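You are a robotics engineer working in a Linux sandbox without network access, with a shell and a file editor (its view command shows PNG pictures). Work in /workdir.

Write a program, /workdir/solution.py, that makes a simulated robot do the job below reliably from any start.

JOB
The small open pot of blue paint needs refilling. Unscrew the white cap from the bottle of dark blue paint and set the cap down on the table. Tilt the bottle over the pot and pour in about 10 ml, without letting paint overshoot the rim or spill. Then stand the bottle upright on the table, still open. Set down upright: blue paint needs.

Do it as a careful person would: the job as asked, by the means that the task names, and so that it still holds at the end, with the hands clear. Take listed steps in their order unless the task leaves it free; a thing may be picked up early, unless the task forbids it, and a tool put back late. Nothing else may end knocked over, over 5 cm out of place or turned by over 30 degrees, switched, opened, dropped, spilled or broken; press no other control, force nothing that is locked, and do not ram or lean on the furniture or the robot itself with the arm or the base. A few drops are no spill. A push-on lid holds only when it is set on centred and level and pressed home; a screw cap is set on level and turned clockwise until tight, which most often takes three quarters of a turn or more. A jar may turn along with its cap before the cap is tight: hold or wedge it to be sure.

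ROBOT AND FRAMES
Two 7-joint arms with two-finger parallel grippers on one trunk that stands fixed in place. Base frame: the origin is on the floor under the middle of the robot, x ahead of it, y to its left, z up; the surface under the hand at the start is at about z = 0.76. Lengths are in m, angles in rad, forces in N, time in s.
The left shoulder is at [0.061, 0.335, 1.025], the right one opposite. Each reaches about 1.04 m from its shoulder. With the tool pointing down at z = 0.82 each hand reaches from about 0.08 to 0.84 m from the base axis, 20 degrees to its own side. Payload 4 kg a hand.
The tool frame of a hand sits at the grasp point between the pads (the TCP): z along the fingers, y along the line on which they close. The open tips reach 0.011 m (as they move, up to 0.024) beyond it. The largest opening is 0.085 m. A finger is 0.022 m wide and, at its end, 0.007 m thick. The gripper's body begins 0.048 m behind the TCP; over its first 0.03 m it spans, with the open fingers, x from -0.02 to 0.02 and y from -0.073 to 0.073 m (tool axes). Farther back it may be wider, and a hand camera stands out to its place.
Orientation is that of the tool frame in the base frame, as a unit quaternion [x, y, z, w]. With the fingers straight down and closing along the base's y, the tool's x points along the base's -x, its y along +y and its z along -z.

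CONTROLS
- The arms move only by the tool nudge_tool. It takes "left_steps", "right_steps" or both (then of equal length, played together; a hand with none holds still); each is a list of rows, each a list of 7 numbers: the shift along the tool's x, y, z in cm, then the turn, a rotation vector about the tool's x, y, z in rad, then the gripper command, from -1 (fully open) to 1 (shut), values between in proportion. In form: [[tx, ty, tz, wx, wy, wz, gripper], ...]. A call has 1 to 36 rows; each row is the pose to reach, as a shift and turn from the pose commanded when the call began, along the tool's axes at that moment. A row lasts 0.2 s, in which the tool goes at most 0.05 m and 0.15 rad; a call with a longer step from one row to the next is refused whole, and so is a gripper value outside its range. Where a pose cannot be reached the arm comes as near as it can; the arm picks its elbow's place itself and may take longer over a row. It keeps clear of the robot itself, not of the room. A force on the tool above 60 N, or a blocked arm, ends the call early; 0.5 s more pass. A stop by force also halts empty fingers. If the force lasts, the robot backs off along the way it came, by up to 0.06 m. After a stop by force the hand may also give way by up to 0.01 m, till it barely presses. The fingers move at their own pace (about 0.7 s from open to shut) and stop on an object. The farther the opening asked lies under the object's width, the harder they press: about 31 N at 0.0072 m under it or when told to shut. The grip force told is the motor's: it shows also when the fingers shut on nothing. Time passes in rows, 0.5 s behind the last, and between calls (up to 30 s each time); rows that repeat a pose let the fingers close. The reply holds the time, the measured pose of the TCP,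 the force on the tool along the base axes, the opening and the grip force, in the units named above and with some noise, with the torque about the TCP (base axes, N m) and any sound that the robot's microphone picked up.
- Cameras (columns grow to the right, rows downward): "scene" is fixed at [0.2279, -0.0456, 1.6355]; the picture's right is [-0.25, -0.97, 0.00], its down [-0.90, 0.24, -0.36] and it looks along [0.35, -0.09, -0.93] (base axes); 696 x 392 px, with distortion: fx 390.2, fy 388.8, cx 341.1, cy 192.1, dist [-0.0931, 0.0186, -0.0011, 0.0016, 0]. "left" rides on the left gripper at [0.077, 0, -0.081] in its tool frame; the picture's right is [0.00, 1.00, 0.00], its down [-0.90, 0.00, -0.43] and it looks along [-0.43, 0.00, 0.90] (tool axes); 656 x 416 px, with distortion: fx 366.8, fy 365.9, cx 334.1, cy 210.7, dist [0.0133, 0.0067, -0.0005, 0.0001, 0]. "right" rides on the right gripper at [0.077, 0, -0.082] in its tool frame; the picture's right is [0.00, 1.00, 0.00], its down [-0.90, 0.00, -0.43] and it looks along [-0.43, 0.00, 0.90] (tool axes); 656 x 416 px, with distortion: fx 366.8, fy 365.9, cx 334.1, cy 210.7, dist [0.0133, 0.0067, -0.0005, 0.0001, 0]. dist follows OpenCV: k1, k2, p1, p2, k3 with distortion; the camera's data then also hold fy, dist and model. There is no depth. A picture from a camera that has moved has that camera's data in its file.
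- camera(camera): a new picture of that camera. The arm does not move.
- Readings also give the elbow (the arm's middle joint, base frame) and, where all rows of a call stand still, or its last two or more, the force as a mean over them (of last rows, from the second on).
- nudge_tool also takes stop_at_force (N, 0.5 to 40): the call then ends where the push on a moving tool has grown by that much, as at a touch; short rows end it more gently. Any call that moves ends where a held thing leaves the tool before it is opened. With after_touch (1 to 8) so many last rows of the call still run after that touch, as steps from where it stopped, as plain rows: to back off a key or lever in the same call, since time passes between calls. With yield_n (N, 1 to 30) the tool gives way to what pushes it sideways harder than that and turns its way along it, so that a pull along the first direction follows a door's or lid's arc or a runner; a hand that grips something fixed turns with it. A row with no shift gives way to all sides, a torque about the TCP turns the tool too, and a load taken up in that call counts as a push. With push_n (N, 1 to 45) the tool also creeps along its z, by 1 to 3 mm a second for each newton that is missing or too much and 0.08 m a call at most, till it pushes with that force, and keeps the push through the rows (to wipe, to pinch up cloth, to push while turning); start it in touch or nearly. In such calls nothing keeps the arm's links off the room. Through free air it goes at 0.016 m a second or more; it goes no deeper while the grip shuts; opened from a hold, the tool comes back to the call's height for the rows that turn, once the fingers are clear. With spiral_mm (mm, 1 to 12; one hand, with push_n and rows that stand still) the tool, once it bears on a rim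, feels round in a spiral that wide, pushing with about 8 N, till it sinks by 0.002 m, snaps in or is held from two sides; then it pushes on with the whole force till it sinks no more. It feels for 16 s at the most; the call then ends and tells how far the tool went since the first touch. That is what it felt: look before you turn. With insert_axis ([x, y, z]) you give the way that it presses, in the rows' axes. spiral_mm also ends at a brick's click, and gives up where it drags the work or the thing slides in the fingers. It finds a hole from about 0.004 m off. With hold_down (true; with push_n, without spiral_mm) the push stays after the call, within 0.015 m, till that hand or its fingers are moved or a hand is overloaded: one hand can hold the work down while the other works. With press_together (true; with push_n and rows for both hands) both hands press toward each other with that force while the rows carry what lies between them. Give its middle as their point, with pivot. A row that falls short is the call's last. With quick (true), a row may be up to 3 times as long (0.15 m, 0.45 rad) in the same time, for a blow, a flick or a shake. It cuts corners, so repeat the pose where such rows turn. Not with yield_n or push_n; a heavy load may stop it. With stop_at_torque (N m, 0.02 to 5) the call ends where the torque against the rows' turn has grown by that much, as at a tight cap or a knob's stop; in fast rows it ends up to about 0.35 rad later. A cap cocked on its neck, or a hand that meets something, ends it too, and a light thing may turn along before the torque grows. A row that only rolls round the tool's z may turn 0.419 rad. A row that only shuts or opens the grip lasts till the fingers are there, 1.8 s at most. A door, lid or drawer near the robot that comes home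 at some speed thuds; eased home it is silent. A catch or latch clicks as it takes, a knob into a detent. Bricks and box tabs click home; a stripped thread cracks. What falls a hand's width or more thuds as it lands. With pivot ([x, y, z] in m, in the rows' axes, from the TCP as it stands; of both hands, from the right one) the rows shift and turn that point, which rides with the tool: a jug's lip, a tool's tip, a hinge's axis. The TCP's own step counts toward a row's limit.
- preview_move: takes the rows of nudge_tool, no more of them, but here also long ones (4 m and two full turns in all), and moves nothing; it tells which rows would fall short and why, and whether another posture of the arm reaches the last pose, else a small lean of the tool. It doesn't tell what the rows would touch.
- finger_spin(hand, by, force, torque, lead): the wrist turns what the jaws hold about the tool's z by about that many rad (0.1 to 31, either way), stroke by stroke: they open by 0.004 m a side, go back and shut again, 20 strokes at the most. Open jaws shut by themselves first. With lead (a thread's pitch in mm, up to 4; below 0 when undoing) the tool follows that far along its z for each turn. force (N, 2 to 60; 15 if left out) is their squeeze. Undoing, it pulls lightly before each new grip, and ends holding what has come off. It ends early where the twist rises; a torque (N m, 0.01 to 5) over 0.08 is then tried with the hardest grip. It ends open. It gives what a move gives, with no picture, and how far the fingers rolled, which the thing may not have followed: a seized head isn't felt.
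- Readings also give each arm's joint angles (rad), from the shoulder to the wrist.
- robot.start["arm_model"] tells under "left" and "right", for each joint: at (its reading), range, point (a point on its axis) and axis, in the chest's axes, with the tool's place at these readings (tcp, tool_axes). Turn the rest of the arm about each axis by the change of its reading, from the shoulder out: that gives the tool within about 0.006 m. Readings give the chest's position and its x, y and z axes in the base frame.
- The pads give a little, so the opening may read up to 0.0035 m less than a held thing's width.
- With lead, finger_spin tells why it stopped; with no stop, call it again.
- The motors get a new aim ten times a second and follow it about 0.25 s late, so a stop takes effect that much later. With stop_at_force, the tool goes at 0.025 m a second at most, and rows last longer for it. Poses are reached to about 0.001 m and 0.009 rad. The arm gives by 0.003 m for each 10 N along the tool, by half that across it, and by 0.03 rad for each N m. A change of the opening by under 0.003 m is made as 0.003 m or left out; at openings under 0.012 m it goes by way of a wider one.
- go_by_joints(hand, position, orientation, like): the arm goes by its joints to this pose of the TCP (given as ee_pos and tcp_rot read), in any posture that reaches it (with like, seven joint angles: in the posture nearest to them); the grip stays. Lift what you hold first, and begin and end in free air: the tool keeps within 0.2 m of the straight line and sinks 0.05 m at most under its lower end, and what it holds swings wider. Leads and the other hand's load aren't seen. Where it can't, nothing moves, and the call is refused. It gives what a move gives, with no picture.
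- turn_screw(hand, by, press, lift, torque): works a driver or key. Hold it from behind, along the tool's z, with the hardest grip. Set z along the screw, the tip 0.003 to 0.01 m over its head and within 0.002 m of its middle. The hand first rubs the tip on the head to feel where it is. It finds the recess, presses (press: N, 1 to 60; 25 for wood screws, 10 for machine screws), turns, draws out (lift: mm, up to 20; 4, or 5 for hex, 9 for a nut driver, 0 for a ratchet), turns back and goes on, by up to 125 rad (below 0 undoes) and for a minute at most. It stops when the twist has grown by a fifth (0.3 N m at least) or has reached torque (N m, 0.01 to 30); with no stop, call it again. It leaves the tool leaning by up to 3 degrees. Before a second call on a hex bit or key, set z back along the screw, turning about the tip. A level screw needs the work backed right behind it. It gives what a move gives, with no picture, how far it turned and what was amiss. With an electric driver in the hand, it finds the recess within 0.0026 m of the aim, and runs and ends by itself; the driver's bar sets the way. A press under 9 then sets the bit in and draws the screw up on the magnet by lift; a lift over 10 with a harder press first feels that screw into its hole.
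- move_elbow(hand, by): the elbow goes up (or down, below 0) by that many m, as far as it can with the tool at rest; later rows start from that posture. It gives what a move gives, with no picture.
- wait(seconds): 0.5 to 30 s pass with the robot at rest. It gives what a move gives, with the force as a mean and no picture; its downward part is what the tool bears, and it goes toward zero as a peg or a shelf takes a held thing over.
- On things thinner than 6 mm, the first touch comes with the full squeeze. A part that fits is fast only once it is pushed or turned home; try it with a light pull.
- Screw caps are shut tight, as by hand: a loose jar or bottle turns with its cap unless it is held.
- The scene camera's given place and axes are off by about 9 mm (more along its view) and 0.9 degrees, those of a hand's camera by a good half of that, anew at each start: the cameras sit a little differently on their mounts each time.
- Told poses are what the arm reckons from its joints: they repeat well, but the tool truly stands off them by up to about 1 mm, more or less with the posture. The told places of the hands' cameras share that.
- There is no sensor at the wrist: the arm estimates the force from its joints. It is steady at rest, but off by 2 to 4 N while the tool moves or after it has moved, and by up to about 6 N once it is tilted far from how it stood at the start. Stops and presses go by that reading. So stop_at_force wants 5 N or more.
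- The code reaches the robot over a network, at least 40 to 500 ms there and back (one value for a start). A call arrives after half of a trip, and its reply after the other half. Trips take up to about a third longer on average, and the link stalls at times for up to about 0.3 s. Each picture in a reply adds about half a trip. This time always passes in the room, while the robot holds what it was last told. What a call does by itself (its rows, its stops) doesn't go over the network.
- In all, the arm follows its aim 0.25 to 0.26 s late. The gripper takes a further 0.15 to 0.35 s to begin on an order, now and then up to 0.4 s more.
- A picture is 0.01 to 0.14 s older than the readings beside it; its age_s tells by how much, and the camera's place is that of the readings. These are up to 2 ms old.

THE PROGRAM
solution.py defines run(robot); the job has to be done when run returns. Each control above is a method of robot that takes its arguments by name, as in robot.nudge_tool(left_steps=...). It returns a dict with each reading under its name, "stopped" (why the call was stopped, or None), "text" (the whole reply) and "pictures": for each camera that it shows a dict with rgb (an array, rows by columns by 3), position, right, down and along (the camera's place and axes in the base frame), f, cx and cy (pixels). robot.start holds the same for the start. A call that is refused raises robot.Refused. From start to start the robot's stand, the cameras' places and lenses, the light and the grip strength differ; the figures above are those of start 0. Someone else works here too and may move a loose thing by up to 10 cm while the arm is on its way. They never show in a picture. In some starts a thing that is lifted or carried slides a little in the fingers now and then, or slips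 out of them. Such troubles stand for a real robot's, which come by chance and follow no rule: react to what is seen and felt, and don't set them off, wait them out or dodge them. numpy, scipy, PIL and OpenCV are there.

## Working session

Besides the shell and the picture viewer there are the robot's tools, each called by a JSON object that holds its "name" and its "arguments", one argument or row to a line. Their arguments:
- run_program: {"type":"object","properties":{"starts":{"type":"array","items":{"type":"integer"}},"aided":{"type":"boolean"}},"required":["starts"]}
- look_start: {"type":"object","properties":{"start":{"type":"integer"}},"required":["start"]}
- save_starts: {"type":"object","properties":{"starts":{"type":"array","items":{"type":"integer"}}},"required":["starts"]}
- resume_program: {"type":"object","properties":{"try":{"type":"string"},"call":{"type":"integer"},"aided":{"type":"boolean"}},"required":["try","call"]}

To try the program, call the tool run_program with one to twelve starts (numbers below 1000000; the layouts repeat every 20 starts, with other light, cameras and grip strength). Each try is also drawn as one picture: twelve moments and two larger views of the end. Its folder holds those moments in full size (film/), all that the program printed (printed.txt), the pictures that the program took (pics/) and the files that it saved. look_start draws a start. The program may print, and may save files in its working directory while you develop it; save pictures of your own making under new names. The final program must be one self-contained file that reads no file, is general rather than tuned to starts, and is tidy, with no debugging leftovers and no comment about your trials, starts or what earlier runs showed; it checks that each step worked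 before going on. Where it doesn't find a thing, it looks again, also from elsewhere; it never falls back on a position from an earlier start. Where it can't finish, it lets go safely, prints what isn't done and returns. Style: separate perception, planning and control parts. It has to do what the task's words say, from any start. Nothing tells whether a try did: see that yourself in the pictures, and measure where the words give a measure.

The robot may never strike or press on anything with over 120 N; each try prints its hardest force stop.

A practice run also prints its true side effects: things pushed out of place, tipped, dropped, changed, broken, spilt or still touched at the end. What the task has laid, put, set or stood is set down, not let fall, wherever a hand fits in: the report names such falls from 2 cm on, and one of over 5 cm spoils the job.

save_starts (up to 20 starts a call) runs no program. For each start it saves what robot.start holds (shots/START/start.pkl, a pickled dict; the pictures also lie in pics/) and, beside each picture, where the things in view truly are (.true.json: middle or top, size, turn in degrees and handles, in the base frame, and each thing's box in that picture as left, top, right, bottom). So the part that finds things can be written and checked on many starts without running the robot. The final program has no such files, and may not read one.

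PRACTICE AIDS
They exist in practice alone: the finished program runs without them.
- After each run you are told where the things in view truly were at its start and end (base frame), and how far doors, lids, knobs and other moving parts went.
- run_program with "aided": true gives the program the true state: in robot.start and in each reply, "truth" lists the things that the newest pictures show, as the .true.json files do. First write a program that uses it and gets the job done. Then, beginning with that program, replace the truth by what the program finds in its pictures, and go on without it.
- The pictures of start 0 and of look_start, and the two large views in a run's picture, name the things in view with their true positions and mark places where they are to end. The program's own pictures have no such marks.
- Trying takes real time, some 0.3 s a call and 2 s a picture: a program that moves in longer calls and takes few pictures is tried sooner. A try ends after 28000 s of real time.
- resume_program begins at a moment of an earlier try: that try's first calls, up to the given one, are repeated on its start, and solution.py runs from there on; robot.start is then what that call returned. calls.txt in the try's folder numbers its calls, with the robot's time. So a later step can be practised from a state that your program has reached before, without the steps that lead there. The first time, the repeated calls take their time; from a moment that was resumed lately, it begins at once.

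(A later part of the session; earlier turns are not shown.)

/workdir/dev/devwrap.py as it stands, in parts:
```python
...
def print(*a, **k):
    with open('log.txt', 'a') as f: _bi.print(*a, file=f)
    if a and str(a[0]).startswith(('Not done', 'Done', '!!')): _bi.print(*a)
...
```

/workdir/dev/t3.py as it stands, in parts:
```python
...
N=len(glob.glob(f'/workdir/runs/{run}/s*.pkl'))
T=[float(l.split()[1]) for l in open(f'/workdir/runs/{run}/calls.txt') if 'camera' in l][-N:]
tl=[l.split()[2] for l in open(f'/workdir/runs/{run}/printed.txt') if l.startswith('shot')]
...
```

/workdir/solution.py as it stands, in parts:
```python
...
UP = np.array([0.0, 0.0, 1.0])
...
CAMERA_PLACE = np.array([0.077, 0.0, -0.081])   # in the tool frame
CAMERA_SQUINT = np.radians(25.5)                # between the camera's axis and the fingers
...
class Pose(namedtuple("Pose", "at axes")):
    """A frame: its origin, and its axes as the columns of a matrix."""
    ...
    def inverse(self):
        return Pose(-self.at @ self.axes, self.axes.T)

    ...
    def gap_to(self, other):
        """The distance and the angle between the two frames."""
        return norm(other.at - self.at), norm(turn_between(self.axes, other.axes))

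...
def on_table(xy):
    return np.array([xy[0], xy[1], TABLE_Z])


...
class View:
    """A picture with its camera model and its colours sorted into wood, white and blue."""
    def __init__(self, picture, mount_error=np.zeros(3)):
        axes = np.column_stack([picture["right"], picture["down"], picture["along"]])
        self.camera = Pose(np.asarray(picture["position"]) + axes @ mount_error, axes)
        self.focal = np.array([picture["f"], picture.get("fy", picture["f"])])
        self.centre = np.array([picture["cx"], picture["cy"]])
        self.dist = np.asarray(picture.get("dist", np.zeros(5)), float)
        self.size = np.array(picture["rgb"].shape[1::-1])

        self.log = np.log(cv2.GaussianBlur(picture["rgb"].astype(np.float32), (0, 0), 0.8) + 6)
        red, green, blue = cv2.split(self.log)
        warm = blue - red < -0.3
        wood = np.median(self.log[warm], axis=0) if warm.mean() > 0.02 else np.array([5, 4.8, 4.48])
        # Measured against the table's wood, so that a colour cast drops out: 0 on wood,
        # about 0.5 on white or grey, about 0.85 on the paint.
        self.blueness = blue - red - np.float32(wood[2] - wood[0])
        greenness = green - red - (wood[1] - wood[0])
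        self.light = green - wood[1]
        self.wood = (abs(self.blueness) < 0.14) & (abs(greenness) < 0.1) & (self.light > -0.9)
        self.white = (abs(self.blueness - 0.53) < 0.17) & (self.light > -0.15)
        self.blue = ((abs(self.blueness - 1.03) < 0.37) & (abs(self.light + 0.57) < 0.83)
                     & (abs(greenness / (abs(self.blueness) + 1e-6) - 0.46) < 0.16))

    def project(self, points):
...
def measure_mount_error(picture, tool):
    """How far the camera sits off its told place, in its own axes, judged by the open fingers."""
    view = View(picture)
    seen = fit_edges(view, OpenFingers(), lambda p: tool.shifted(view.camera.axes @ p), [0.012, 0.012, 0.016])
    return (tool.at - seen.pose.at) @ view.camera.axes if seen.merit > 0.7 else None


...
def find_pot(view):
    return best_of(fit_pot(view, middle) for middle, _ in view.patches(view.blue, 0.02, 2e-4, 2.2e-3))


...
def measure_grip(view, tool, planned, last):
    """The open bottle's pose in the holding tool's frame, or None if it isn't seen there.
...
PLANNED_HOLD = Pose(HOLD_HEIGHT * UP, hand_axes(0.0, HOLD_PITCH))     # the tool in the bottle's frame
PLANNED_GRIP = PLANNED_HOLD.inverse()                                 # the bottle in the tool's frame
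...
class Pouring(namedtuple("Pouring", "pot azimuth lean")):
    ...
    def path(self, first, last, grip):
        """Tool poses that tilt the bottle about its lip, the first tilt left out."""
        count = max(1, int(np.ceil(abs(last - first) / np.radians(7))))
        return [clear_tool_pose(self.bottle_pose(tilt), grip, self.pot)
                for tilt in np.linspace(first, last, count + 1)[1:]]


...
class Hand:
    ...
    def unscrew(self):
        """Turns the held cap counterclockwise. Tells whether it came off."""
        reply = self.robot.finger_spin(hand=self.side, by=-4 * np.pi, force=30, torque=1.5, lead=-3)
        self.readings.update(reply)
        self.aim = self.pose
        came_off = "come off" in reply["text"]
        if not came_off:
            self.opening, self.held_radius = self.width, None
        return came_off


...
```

```bash
cd /workdir/dev; cat > chk34.py <<'EOF'
import sys, json, glob, os, numpy as np, cv2
from PIL import Image
src=open('/workdir/solution.py').read(); S={}; exec(src,S); globals().update(S)
def load(p):
    j=json.load(open(p[:-4]+'.json')); j['rgb']=np.array(Image.open(p).convert('RGB')); return j
tiles=[]
for d in sorted(glob.glob('/workdir/runs/%s_start*'%sys.argv[1])):
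    calls={int(l.split()[0]):l.split()[-1] for l in open(d+'/calls.txt') if l.strip()}
    spin=[k for k,v in calls.items() if v=='finger_spin'][0]
    p0=load(d+'/pics/000_left.png')
    ax=np.column_stack([p0['right'],p0['down'],p0['along']])
    tool0_axes=np.diag([-1.,1,-1])
    # camera axes in the tool frame (nominal)
    c,s=np.cos(CAMERA_SQUINT),np.sin(CAMERA_SQUINT)
    camt=np.column_stack([[0,1,0],[-c,0,-s],[-s,0,c]])
    def tool_of(p):
        A=np.column_stack([p['right'],p['down'],p['along']])@camt.T
        return Pose(np.array(p['position'])-A@CAMERA_PLACE,A)
    err=measure_mount_error(p0,tool_of(p0))
    out=[]; last=PLANNED_GRIP
    for f in sorted(glob.glob(d+'/pics/*_left.png')):
        n=int(os.path.basename(f)[:3])
        if n<=spin: continue
        p=load(f); g=measure_grip(View(p,err if err is not None else np.zeros(3)),tool_of(p),PLANNED_GRIP,last)
        if g is None: out.append('%d:-'%n); continue
        last=g; h=g.inverse(); dd,aa=h.gap_to(PLANNED_HOLD)
        out.append('%d:%.0f/%.0f'%(n,1000*dd,np.degrees(aa)))
    print(os.path.basename(d),' '.join(out))
    rs=[f for f in sorted(glob.glob(d+'/pics/*_right.png')) if int(os.path.basename(f)[:3])>spin]
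    row=[]
    for f in (rs[3],rs[-1]):
        p=load(f); v=View(p); pot=find_pot(v); px=v.project(on_table(pot.xy)+0.02*UP).astype(int)
        im=p['rgb'][max(0,px[1]-75):px[1]+75,px[0]-80:px[0]+80]; im=cv2.resize(im,(160,150)).copy()
        cv2.putText(im,os.path.basename(d)[-2:]+' #'+os.path.basename(f)[:3],(2,12),0,0.45,(255,255,0),1); row.append(im)
    tiles.append(np.hstack(row))
while len(tiles)%4: tiles.append(np.zeros_like(tiles[0]))
Image.fromarray(np.vstack([np.hstack(tiles[i:i+4]) for i in range(0,len(tiles),4)])).save('/tmp/pots_%s.png'%sys.argv[1])
EOF
python3 chk34.py 034
```

```text
034_start48 33:2/0 34:2/0 41:2/1 45:1/0 55:1/0 58:1/0 61:1/0 65:1/1 68:1/1 71:1/1 75:1/1 78:1/1 81:1/1 85:1/1 88:1/1 91:1/1 94:1/1 98:1/1 101:1/1 154:0/1 158:1/0 163:-
034_start49 33:1/1 34:1/1 41:1/1 45:0/0 55:1/1 58:0/0 62:0/0 65:0/0 68:0/0 72:0/0 75:0/0 78:0/0 82:0/0 85:0/0 88:0/0 92:0/0 95:1/0 98:1/1 146:1/0 151:0/0 156:-
034_start50 33:1/1 34:1/1 41:1/0 45:1/1 55:1/1 58:1/1 61:1/1 65:1/1 68:1/1 71:1/1 75:1/0 78:1/0 81:1/1 84:1/1 88:1/1 91:1/1 94:1/1 98:1/1 101:1/0 104:1/0 155:1/1 159:1/1 164:-
034_start51 33:2/0 34:3/0 41:12/1 42:12/1 47:11/0 48:11/0 55:- 58:- 60:- 62:2/0 70:10/0 74:11/1 84:11/1 87:11/1 90:11/1 94:11/0 97:11/0 100:11/0 103:11/0 107:10/0 110:10/0 113:10/0 116:10/0 120:10/0 123:10/0 126:10/0 173:11/0 177:11/1 182:-
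034_start52 33:2/1 34:2/1 41:2/0 44:2/0 54:2/0 57:2/0 61:2/1 64:2/0 67:2/1 71:2/1 74:2/1 77:2/0 80:2/1 84:2/1 87:2/1 90:2/1 93:2/1 97:2/0 100:2/1 200:2/0 204:2/0 209:-
034_start53 34:1/1 35:1/1 42:1/2 46:1/0 56:1/0 60:1/0 63:1/1 66:1/1 70:1/1 73:1/1 77:1/1 80:1/1 84:1/1 87:1/1 90:1/1 94:1/1 97:1/0 100:1/0 133:1/0 137:1/2 142:-
034_start54 33:3/0 34:3/1 41:3/0 45:3/1 55:3/0 58:3/1 61:3/1 65:3/1 68:3/1 71:3/1 75:3/1 78:3/1 81:3/0 85:3/0 88:3/1 91:3/1 95:3/1 98:3/0 101:3/0 149:3/0 153:3/0 158:-
034_start55 33:1/0 34:2/1 41:2/1 45:2/1 55:1/0 58:2/1 61:1/0 65:1/0 68:1/0 71:1/0 75:1/0 78:1/0 81:1/0 84:1/0 88:1/0 91:2/0 94:1/0 97:2/1 184:1/0 188:1/0 193:-
034_start56 35:1/1 36:1/1 43:1/2 47:2/0 57:1/1 61:1/1 64:1/1 68:1/1 71:1/1 74:1/1 78:2/0 81:2/0 85:1/1 88:1/1 91:1/1 95:1/1 98:1/1 101:2/0 134:1/1 138:1/1 143:-
034_start57 33:3/0 34:3/0 41:3/1 45:3/1 55:3/1 58:3/1 62:3/1 65:3/0 68:3/0 72:3/0 75:3/0 78:3/0 82:3/0 85:3/0 88:3/0 92:3/0 95:3/0 98:3/0 102:3/1 105:3/1 143:3/1 147:3/1 152:-
034_start58 32:2/0 33:1/0 40:2/1 44:2/0 53:2/1 57:2/0 60:2/0 63:2/0 66:2/0 70:2/0 73:1/0 76:2/0 79:1/0 83:2/0 86:2/0 89:1/1 92:1/0 176:2/1 181:1/1 186:-
034_start59 33:2/0 34:2/0 41:2/0 44:2/0 54:2/0 58:2/1 61:2/1 64:2/1 68:2/1 71:2/1 74:2/1 77:2/1 81:2/1 84:2/1 87:2/1 90:2/1 94:2/1 197:1/1 202:0/0 206:-
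```

View /tmp/pots_034.png

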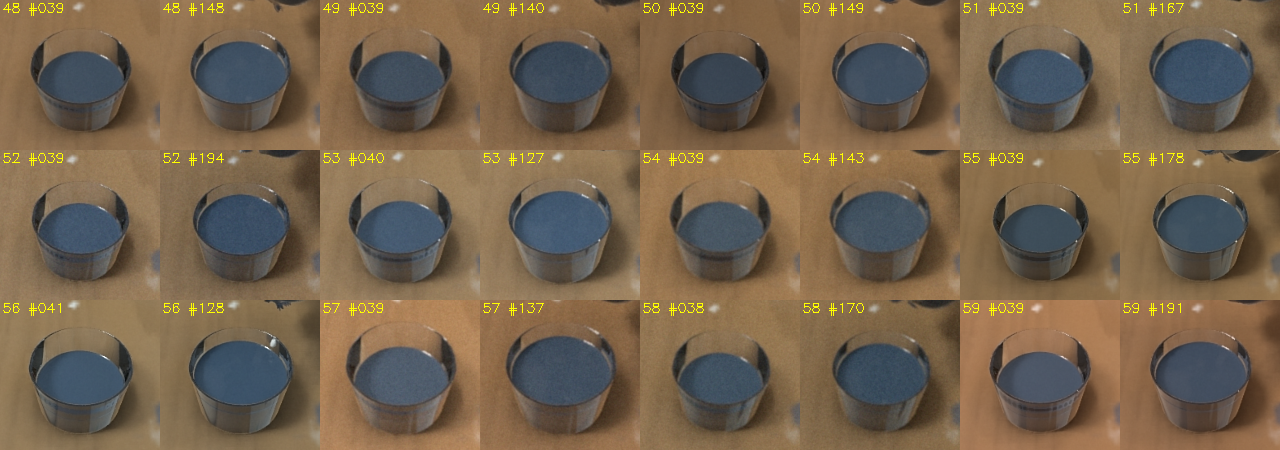

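```bash
cd /workdir/runs/034_start56; python3 - <<'EOF'
import glob, numpy as np, cv2
from PIL import Image
fs=sorted(glob.glob('pics/*_right.png'))
sel=[fs[5],fs[-14],fs[-8],fs[-4],fs[-2],fs[-1]]
t=[]
for f in sel:
    im=np.array(Image.open(f).convert('RGB'))[30:250,230:440]
    im=cv2.resize(im,None,fx=2,fy=2,interpolation=cv2.INTER_CUBIC); cv2.putText(im,f[5:8],(3,16),0,0.6,(255,255,0),2); t.append(im)
Image.fromarray(np.vstack([np.hstack(t[:3]),np.hstack(t[3:])])).save('/tmp/z56.png')
EOF
```

```text
(no output)
```

View /tmp/z56.png

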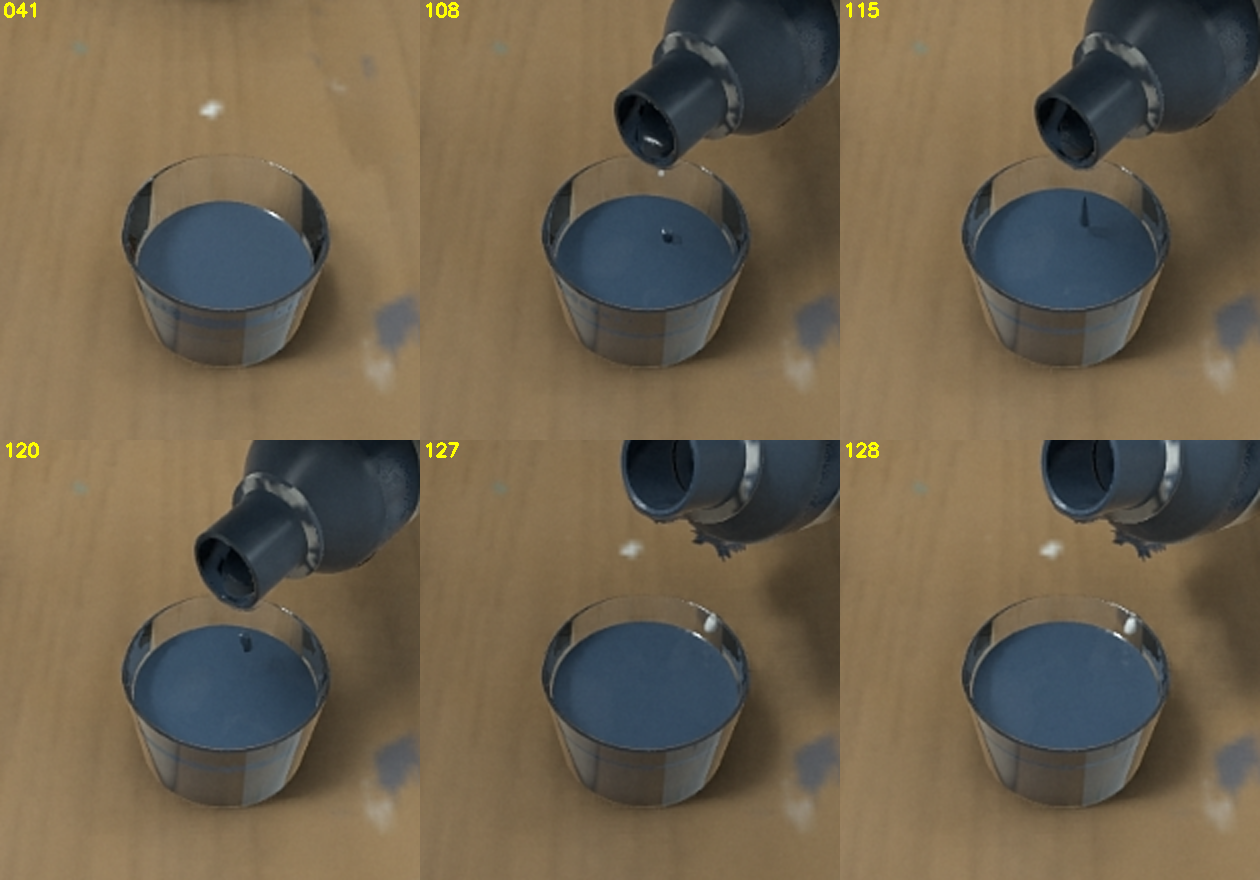

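View /workdir/runs/034_start56/film.png

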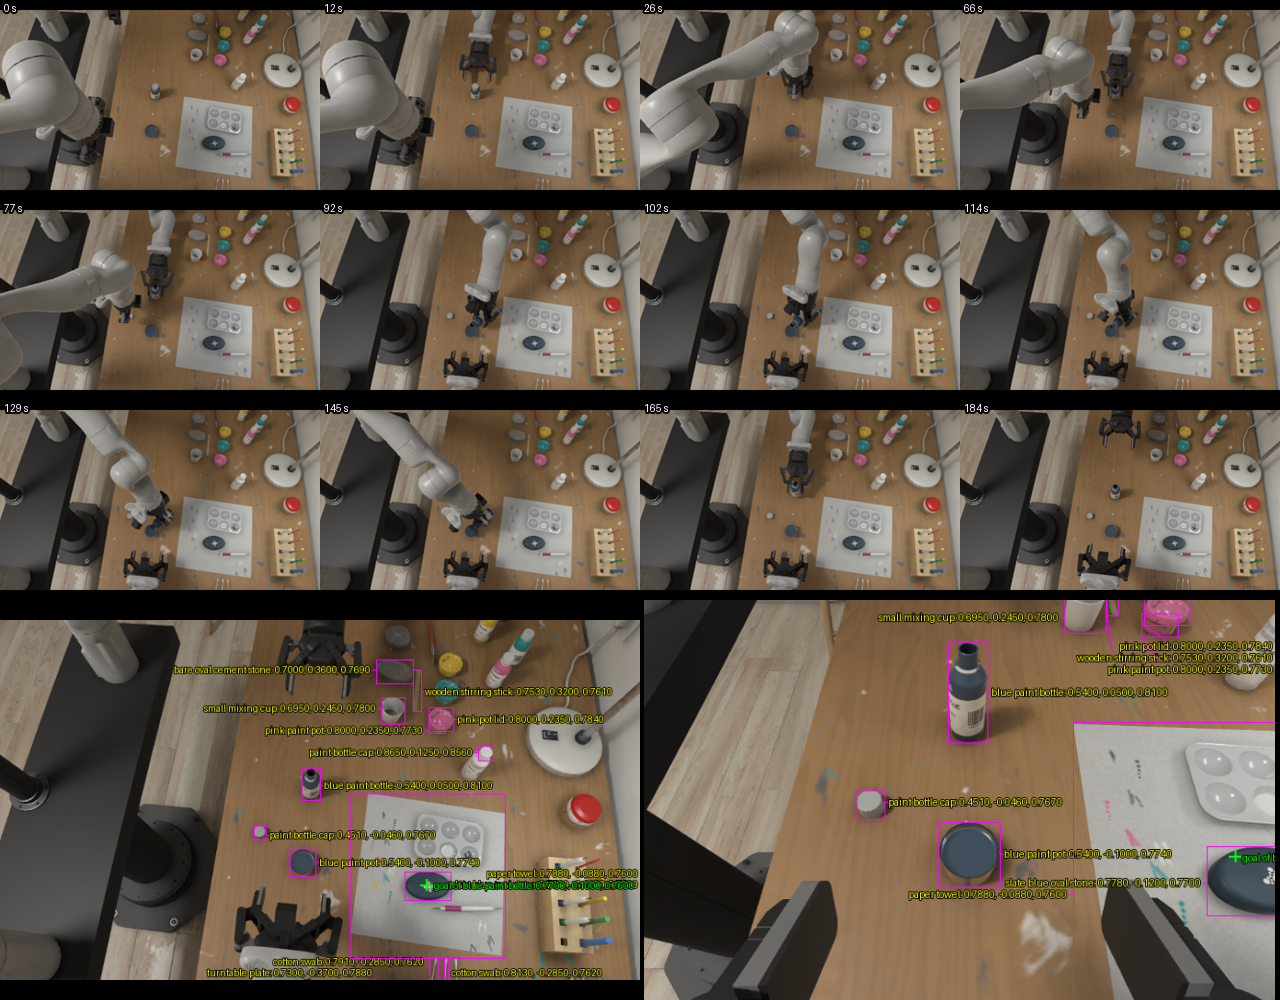

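```bash
cd /workdir/runs; python3 - <<'EOF'
import glob, numpy as np, cv2, os
from PIL import Image
t=[]
for d in sorted(glob.glob('034_start*')):
    f=sorted(glob.glob(d+'/pics/*_left.png'))[-1]
    im=np.array(Image.open(f).convert('RGB'))[0:416,168:488].copy()
    cv2.putText(im,d[-2:],(3,18),0,0.7,(255,255,0),2); t.append(im)
Image.fromarray(np.vstack([np.hstack(t[i:i+4]) for i in (0,4,8)])).save('/tmp/end34.png')
EOF
```

```text
(no output)
```

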